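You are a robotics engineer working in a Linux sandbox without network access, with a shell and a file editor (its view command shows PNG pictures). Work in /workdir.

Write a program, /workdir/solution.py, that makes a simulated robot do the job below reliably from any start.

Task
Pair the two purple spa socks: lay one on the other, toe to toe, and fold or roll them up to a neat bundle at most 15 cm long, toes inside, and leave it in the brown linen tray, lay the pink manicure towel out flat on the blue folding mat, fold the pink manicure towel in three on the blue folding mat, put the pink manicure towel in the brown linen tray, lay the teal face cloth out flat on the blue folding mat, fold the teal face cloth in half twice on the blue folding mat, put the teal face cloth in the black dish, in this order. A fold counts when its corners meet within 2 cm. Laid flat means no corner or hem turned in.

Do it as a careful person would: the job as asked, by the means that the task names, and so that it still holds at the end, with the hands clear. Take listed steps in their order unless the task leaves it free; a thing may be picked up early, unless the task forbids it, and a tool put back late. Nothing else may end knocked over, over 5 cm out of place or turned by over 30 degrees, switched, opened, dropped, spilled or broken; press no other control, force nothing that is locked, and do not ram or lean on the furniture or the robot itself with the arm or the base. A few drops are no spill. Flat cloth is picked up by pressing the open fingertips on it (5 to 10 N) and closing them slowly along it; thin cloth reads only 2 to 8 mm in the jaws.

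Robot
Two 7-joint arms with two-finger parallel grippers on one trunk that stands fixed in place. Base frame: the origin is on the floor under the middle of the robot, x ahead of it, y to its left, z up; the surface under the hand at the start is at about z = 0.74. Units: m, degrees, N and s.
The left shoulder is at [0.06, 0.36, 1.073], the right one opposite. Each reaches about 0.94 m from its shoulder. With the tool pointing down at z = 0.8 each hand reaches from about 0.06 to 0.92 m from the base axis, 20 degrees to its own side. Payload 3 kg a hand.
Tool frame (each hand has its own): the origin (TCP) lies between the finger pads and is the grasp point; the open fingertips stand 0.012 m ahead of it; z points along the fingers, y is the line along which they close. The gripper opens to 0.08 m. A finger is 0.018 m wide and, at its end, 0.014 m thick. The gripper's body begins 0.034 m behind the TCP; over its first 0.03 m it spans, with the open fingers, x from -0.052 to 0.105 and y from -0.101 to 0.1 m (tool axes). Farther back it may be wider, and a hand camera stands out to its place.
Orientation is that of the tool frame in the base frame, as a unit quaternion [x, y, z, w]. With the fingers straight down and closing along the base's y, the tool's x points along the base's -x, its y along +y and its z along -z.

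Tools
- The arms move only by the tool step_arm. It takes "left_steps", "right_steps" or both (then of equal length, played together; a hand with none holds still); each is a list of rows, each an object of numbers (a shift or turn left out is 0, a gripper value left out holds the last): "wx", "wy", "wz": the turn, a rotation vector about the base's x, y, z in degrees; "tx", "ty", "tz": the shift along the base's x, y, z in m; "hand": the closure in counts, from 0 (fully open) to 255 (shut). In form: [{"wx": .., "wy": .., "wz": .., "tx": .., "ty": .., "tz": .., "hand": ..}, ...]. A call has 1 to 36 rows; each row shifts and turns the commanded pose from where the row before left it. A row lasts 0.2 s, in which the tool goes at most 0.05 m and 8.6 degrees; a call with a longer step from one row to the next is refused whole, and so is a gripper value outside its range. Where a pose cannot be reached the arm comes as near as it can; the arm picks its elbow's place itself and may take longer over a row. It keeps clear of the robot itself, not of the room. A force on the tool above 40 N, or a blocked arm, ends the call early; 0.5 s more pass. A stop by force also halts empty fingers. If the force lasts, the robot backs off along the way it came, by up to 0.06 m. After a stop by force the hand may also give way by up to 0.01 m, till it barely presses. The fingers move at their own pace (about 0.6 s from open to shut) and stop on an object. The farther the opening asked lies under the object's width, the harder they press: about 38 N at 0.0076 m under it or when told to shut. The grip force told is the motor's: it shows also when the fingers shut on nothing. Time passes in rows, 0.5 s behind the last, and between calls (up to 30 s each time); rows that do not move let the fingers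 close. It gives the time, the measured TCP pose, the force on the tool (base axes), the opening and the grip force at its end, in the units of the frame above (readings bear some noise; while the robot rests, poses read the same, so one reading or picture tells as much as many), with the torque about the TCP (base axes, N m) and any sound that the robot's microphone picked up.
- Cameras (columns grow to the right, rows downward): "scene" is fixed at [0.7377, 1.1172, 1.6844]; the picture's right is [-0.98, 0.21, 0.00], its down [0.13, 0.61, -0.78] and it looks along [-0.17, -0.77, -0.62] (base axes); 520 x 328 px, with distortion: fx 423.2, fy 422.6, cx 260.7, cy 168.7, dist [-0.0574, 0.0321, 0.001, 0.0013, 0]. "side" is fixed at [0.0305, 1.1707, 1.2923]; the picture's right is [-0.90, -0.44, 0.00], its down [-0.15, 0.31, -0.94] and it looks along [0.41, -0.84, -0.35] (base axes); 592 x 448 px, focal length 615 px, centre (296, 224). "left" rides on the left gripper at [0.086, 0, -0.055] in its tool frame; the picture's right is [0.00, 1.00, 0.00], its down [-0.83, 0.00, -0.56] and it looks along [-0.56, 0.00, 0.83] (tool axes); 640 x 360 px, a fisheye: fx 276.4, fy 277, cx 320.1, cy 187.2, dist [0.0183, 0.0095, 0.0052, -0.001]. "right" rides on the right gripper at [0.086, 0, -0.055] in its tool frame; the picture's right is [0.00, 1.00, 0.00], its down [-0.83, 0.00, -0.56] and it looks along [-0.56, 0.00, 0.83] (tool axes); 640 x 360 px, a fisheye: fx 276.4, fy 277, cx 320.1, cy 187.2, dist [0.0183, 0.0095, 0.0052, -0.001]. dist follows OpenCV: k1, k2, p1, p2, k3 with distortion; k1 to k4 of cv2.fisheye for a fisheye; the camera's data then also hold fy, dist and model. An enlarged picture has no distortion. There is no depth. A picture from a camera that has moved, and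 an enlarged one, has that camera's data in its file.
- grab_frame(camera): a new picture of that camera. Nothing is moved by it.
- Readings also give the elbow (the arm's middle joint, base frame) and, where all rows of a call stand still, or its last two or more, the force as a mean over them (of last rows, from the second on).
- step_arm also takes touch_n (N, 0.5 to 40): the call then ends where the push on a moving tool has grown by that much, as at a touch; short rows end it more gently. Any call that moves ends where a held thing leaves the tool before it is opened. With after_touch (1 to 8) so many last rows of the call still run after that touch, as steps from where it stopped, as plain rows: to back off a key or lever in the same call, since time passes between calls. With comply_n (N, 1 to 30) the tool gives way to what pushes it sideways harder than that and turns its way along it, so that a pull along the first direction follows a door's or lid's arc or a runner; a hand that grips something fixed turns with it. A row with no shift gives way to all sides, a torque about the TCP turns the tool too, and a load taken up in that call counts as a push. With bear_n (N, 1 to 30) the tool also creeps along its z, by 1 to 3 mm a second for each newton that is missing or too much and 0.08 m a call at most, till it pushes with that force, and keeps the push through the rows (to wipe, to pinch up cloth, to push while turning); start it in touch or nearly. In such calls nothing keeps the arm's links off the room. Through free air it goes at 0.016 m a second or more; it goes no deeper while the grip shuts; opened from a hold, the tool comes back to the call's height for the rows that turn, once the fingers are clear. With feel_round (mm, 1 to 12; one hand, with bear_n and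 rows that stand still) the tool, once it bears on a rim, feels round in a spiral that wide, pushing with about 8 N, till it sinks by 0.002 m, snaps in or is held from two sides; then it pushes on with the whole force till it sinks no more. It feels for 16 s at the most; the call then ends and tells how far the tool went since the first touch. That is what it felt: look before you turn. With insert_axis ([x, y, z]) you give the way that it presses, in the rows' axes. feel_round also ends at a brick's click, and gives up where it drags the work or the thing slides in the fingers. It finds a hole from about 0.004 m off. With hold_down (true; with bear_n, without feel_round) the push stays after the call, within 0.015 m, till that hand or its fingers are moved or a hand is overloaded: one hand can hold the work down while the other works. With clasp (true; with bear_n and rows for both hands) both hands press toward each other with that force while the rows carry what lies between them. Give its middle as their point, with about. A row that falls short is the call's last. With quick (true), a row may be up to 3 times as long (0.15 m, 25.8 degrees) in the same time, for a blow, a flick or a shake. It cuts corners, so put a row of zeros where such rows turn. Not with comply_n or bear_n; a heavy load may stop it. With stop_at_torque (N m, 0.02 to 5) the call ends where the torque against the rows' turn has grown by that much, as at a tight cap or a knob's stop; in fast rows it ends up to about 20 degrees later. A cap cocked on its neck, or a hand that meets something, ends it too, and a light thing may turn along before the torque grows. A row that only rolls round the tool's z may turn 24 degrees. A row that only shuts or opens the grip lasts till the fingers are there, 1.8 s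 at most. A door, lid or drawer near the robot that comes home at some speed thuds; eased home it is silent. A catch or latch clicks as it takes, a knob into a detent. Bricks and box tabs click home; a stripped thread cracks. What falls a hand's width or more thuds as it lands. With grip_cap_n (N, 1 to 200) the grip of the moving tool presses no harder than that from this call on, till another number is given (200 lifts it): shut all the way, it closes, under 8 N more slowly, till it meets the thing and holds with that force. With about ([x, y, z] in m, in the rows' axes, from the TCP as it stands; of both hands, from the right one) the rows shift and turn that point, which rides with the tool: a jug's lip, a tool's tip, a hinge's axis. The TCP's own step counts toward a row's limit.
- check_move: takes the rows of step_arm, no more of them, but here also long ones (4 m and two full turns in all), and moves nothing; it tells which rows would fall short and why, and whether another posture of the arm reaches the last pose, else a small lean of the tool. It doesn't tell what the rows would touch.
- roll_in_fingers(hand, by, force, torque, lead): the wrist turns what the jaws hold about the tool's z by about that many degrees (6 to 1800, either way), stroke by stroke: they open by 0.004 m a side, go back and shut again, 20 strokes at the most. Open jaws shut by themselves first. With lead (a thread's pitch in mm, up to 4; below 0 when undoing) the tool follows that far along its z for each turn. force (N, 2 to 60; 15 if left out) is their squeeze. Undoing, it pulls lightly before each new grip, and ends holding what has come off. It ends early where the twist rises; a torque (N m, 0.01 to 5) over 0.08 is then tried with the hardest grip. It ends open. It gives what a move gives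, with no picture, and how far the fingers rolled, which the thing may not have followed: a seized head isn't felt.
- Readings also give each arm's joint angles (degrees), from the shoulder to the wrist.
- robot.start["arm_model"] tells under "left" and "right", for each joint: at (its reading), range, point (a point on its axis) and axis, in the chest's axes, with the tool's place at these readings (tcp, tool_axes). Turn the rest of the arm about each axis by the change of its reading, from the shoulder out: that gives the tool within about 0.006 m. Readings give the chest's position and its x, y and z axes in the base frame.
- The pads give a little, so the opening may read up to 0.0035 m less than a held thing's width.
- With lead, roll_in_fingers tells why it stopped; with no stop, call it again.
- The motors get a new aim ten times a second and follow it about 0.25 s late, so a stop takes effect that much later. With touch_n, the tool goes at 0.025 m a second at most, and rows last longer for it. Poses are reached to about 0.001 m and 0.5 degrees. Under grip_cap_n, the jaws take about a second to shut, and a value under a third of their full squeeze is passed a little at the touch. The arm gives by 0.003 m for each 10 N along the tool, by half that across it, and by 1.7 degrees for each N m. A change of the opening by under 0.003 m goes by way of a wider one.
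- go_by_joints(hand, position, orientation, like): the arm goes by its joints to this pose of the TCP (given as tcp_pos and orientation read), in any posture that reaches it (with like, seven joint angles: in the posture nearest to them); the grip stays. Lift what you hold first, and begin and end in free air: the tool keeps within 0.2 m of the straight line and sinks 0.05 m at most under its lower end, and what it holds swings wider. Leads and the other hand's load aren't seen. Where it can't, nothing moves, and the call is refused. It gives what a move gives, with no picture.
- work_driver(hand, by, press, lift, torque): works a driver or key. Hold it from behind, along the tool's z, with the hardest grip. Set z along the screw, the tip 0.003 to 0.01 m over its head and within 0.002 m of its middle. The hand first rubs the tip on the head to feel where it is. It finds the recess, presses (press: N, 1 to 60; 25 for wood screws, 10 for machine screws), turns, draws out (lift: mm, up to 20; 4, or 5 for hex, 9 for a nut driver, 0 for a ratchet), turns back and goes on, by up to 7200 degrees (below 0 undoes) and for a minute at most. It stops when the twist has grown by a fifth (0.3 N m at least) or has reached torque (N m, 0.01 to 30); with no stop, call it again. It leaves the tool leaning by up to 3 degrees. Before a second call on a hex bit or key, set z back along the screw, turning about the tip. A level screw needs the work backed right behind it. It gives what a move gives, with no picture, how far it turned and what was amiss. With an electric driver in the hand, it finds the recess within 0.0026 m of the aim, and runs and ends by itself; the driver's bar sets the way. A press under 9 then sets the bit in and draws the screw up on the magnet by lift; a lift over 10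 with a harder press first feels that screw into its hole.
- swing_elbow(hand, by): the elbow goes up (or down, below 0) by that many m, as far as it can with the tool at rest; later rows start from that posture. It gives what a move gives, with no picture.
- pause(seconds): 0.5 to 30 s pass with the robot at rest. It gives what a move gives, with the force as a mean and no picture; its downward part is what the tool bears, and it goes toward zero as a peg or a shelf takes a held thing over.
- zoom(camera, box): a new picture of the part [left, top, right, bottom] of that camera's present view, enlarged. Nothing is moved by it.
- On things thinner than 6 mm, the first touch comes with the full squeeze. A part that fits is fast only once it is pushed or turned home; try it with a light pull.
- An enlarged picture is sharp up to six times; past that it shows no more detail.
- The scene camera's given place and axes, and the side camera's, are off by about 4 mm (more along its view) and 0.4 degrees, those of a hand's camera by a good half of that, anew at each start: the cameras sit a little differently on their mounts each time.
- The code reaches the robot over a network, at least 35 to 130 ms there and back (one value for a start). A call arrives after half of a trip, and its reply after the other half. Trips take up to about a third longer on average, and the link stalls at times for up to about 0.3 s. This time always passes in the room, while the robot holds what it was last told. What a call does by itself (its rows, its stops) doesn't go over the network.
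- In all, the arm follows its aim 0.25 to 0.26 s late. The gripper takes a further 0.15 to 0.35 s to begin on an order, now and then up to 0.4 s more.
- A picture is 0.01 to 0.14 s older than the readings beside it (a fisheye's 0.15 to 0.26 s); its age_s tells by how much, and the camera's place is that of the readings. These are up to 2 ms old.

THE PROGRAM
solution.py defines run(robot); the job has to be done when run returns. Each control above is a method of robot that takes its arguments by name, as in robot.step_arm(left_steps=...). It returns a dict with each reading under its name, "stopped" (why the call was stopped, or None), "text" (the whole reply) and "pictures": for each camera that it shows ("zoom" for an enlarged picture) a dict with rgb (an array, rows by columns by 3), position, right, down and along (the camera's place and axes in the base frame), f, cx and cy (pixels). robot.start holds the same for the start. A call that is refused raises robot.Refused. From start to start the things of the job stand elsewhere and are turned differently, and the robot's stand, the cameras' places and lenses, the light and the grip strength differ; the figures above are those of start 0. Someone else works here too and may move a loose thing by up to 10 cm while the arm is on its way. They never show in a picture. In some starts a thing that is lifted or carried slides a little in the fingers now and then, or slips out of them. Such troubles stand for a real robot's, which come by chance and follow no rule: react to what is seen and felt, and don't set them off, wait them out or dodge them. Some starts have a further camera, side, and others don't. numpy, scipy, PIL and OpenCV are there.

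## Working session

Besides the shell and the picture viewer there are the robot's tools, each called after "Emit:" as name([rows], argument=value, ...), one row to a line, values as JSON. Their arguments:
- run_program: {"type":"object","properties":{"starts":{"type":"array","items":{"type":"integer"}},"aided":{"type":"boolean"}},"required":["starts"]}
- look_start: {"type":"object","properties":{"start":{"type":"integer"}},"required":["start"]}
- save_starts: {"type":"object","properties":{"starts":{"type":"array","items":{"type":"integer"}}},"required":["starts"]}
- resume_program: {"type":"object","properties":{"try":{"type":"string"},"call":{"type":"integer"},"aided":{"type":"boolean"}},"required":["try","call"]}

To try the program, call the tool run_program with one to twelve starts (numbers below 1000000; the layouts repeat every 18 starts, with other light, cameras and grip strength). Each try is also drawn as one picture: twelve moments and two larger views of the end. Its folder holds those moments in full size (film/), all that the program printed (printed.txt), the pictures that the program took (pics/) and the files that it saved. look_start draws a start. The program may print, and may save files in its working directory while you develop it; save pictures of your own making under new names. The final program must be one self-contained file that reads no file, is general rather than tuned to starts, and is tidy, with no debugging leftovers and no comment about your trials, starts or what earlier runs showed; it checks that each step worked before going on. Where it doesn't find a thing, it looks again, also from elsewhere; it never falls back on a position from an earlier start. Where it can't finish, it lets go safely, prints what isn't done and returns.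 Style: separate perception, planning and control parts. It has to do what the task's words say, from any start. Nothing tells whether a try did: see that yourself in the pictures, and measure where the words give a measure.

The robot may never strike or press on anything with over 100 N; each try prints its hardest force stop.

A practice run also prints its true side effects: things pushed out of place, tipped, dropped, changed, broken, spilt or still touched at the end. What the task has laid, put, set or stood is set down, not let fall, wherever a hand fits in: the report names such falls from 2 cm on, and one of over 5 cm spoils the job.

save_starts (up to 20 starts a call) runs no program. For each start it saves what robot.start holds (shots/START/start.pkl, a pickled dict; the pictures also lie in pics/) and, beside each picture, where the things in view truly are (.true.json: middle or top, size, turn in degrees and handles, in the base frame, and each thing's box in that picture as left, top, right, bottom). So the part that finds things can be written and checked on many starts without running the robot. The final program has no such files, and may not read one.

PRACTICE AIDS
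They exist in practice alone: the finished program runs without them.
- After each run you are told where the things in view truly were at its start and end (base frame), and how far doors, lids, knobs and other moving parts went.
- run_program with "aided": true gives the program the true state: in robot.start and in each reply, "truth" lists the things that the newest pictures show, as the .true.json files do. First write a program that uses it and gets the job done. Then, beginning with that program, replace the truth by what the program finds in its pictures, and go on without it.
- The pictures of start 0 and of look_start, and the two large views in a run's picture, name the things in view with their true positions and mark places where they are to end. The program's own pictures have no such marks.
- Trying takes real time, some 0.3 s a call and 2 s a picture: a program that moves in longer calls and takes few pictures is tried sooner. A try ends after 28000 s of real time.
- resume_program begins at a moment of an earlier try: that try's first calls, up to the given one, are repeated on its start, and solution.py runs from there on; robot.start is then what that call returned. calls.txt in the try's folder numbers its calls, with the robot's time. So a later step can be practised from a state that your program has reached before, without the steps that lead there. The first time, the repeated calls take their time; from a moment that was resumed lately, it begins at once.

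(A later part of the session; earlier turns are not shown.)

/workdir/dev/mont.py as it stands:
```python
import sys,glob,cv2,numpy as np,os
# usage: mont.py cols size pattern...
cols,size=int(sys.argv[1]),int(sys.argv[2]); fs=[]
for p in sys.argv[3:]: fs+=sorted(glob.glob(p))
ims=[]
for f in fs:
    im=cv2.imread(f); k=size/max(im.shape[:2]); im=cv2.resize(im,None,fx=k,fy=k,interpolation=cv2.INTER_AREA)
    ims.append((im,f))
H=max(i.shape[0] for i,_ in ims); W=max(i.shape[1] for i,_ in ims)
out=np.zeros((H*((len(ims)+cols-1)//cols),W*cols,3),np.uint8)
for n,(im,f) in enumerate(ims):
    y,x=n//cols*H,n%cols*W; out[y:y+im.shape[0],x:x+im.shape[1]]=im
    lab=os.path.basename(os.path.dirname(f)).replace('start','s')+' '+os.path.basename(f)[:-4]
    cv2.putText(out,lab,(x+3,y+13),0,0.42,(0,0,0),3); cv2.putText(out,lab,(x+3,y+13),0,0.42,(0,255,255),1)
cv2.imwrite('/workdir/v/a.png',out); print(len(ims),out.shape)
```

View /workdir/v/b.png

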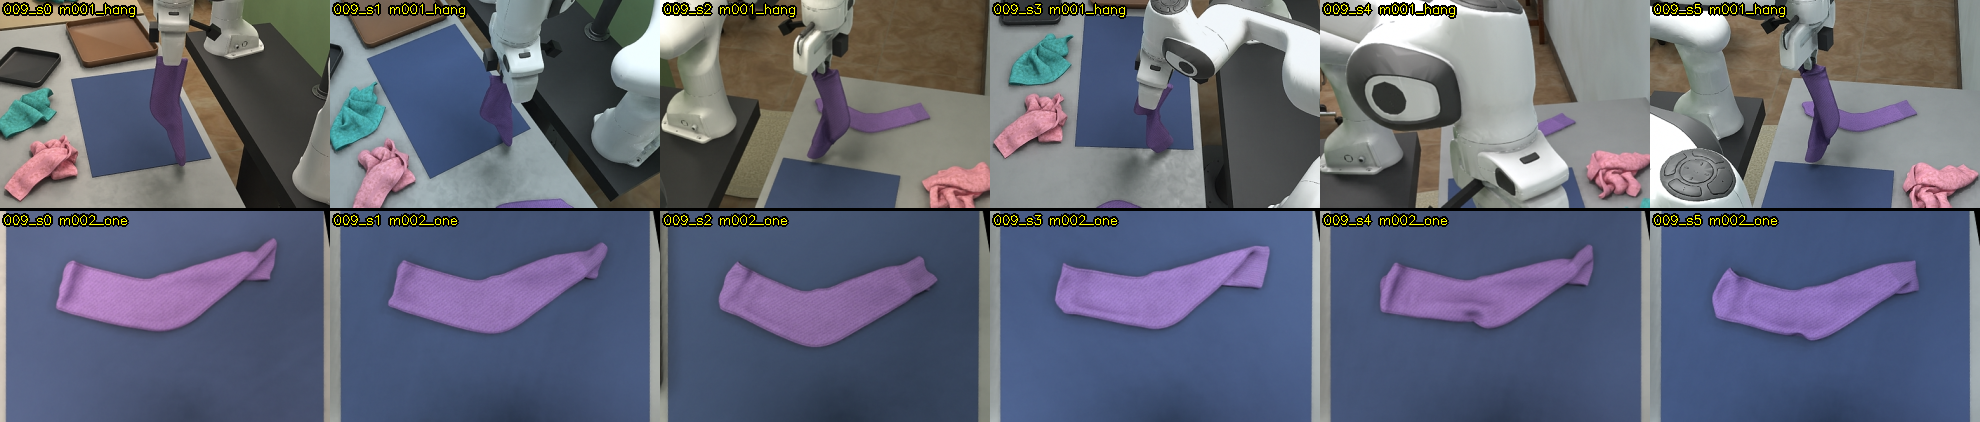

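View /workdir/v/a.png

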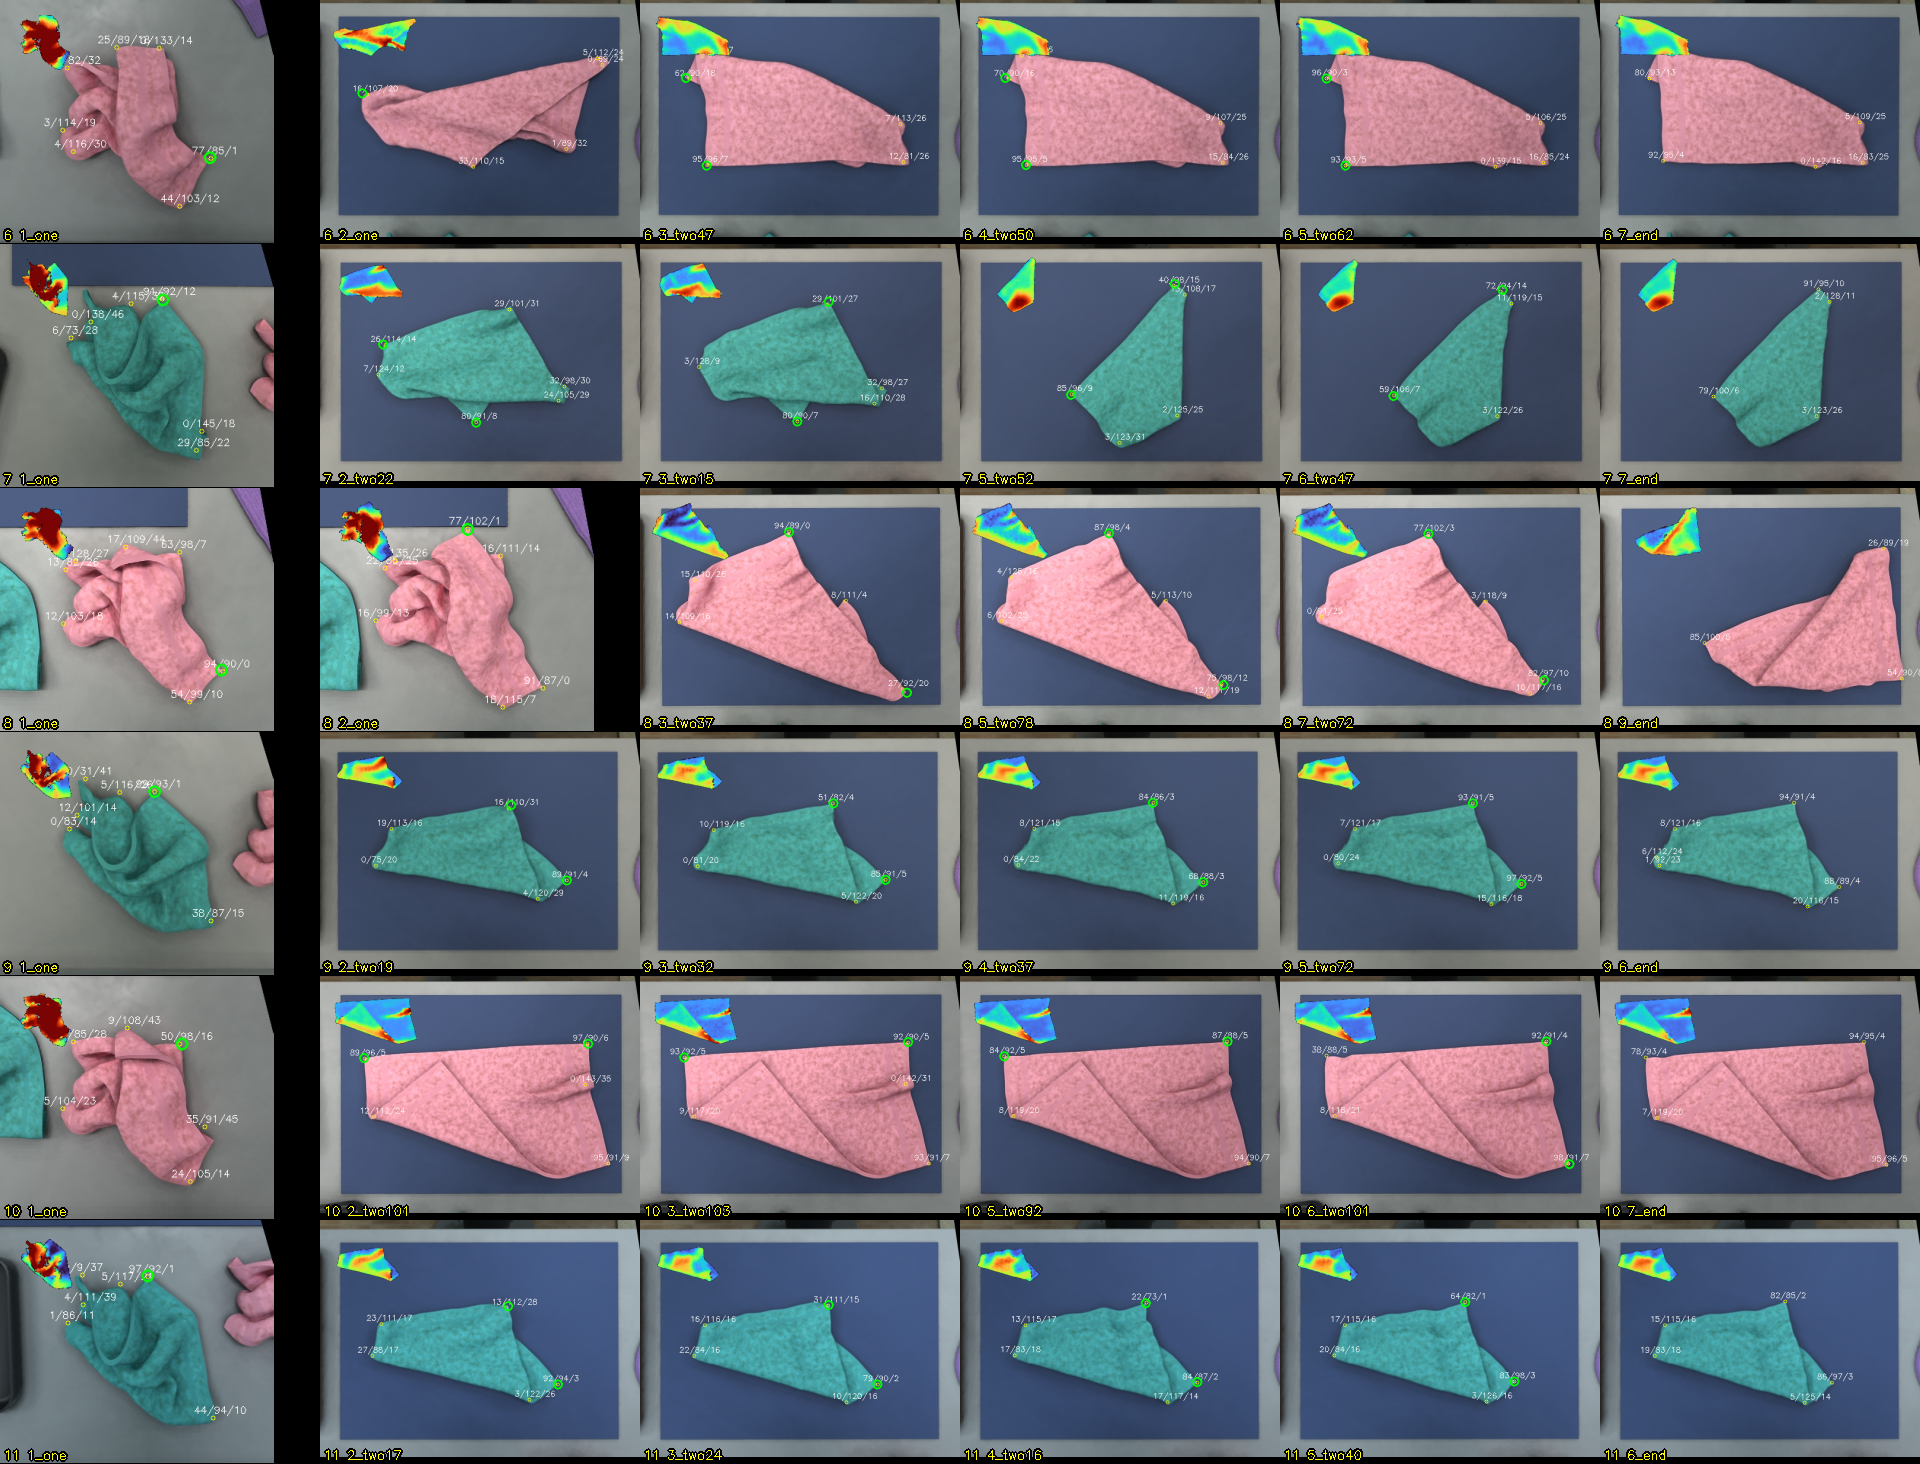

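```bash
cd /workdir; awk '{printf "%s:%.1f(%s) ", $1, $2-p, substr($4,1,4); p=$2}' runs/009_start1/calls.txt; echo; echo; awk '{printf "%s:%.1f(%s) ", $1, $2-p, substr($4,1,4); p=$2}' runs/009_start10/calls.txt; echo; cat runs/009_start1/printed.txt | head; ls runs/009_start1; python3 dev/mont.py 3 640 'runs/009_start10/m00[2-7]_[te]*'
```

```text
1:2.0(step) 2:0.2(grab) 3:0.1(grab) 4:2.2(step) 5:0.2(grab) 6:0.1(grab) 7:2.9(step) 8:0.1(zoom) 9:5.5(step) 10:0.2(grab) 11:1.0(step) 12:1.3(step) 13:1.2(step) 14:2.2(step) 15:3.6(step) 16:0.1(grab) 17:0.2(zoom) 18:4.0(step) 19:1.3(step) 20:1.4(step) 21:1.0(step) 22:2.4(step) 23:0.1(zoom) 24:3.6(step) 25:0.1(zoom) 26:4.4(step) 27:0.1(grab) 28:2.6(step) 29:1.3(step) 30:1.2(step) 31:3.0(step) 32:3.6(step) 33:0.2(zoom) 34:4.0(step) 35:1.2(step) 36:1.3(step) 37:1.4(step) 38:1.0(step) 39:2.8(step) 40:0.2(zoom) 41:1.8(step) 42:0.1(zoom) 43:4.2(step) 44:0.1(grab) 45:1.0(step) 46:1.2(step) 47:1.3(step) 48:1.2(step) 49:7.8(step) 50:3.2(step) 51:0.2(zoom) 52:1.6(step) 53:1.1(step) 54:3.8(step) 55:0.1(zoom) 56:1.9(step) 57:0.1(zoom) 58:4.4(step) 59:0.1(grab) 60:1.0(step) 61:1.3(step) 62:1.2(step) 63:1.2(step) 64:1.3(step) 65:6.6(step) 66:2.4(step) 67:0.2(zoom) 68:6.2(step) 69:1.1(step) 70:3.4(step) 71:0.2(zoom) 72:1.8(step) 73:0.1(zoom) 74:0.5(zoom) 75:3.2(step) 76:0.2(grab) 77:1.0(step) 78:1.3(step) 79:1.2(step) 80:1.2(step) 81:1.2(step) 82:1.2(step) 83:3.6(step) 84:5.8(step) 85:0.2(zoom) 86:0.1(grab) 87:3.1(step) 88:1.6(step) 89:1.2(step) 90:6.0(step) 91:0.1(zoom) 92:1.9(step) 93:0.1(zoom) 

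1:1.9(step) 2:0.1(grab) 3:0.1(grab) 4:2.3(step) 5:0.1(grab) 6:0.2(grab) 7:2.9(step) 8:0.1(zoom) 9:1.9(step) 10:0.1(zoom) 11:2.4(step) 12:1.0(step) 13:1.2(step) 14:1.3(step) 15:1.2(step) 16:1.2(step) 17:1.3(step) 18:2.6(step) 19:3.6(step) 20:3.9(step) 21:6.4(step) 22:1.1(step) 23:3.0(step) 24:0.2(zoom) 25:1.9(step) 26:0.1(zoom) 27:0.9(chec) 28:3.2(step) 29:1.1(step) 30:1.2(step) 31:1.2(step) 32:1.3(step) 33:2.0(step) 34:7.3(step) 35:1.1(step) 36:3.6(step) 37:0.2(zoom) 38:1.9(step) 39:0.1(zoom) 40:1.0(chec) 41:3.0(step) 42:1.1(step) 43:1.2(step) 44:1.3(step) 45:2.0(step) 46:2.0(step) 47:1.0(step) 48:0.2(chec) 49:1.8(step) 50:0.2(grab) 51:0.2(zoom) 52:2.8(step) 53:1.3(step) 54:1.2(step) 55:1.3(step) 56:1.4(step) 57:1.0(step) 58:3.9(step) 59:0.1(zoom) 60:1.9(step) 61:0.1(zoom) 62:1.0(chec) 63:3.2(step) 64:1.1(step) 65:1.2(step) 66:1.2(step) 67:1.3(step) 68:6.8(step) 69:7.4(step) 70:1.3(step) 71:3.8(step) 72:0.1(zoom) 73:2.1(step) 74:0.1(zoom) 75:0.9(chec) 76:5.4(step) 77:1.1(step) 78:1.3(step) 79:1.7(step) 80:7.2(step) 81:11.6(step) 82:1.1(step) 83:5.8(step) 84:0.2(zoom) 85:1.8(step) 86:0.2(zoom) 
calls.txt
d001_survey.pkl
d002_purple.pkl
d003_hover_sock.pkl
d004_purple.pkl
d005_purple.pkl
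d006_hover_sock.pkl
d007_purple.pkl
d008_hover_fold.pkl
d009_purple.pkl
d010_hover_fold.pkl
d011_purple.pkl
d012_hover_carry.pkl
d013_overtray.pkl
d014_purple.pkl
film
film.png
log.txt
m001_hang.png
m002_one.png
m003_hang.png
m004_pair.png
m005_foldend.png
m006_half.png
m007_foldend.png
m008_bundle.png
m009_bundle_s.png
m010_carried.png
m011_tray.png
pics
printed.txt
solution.py
5 (948, 1920, 3)
```

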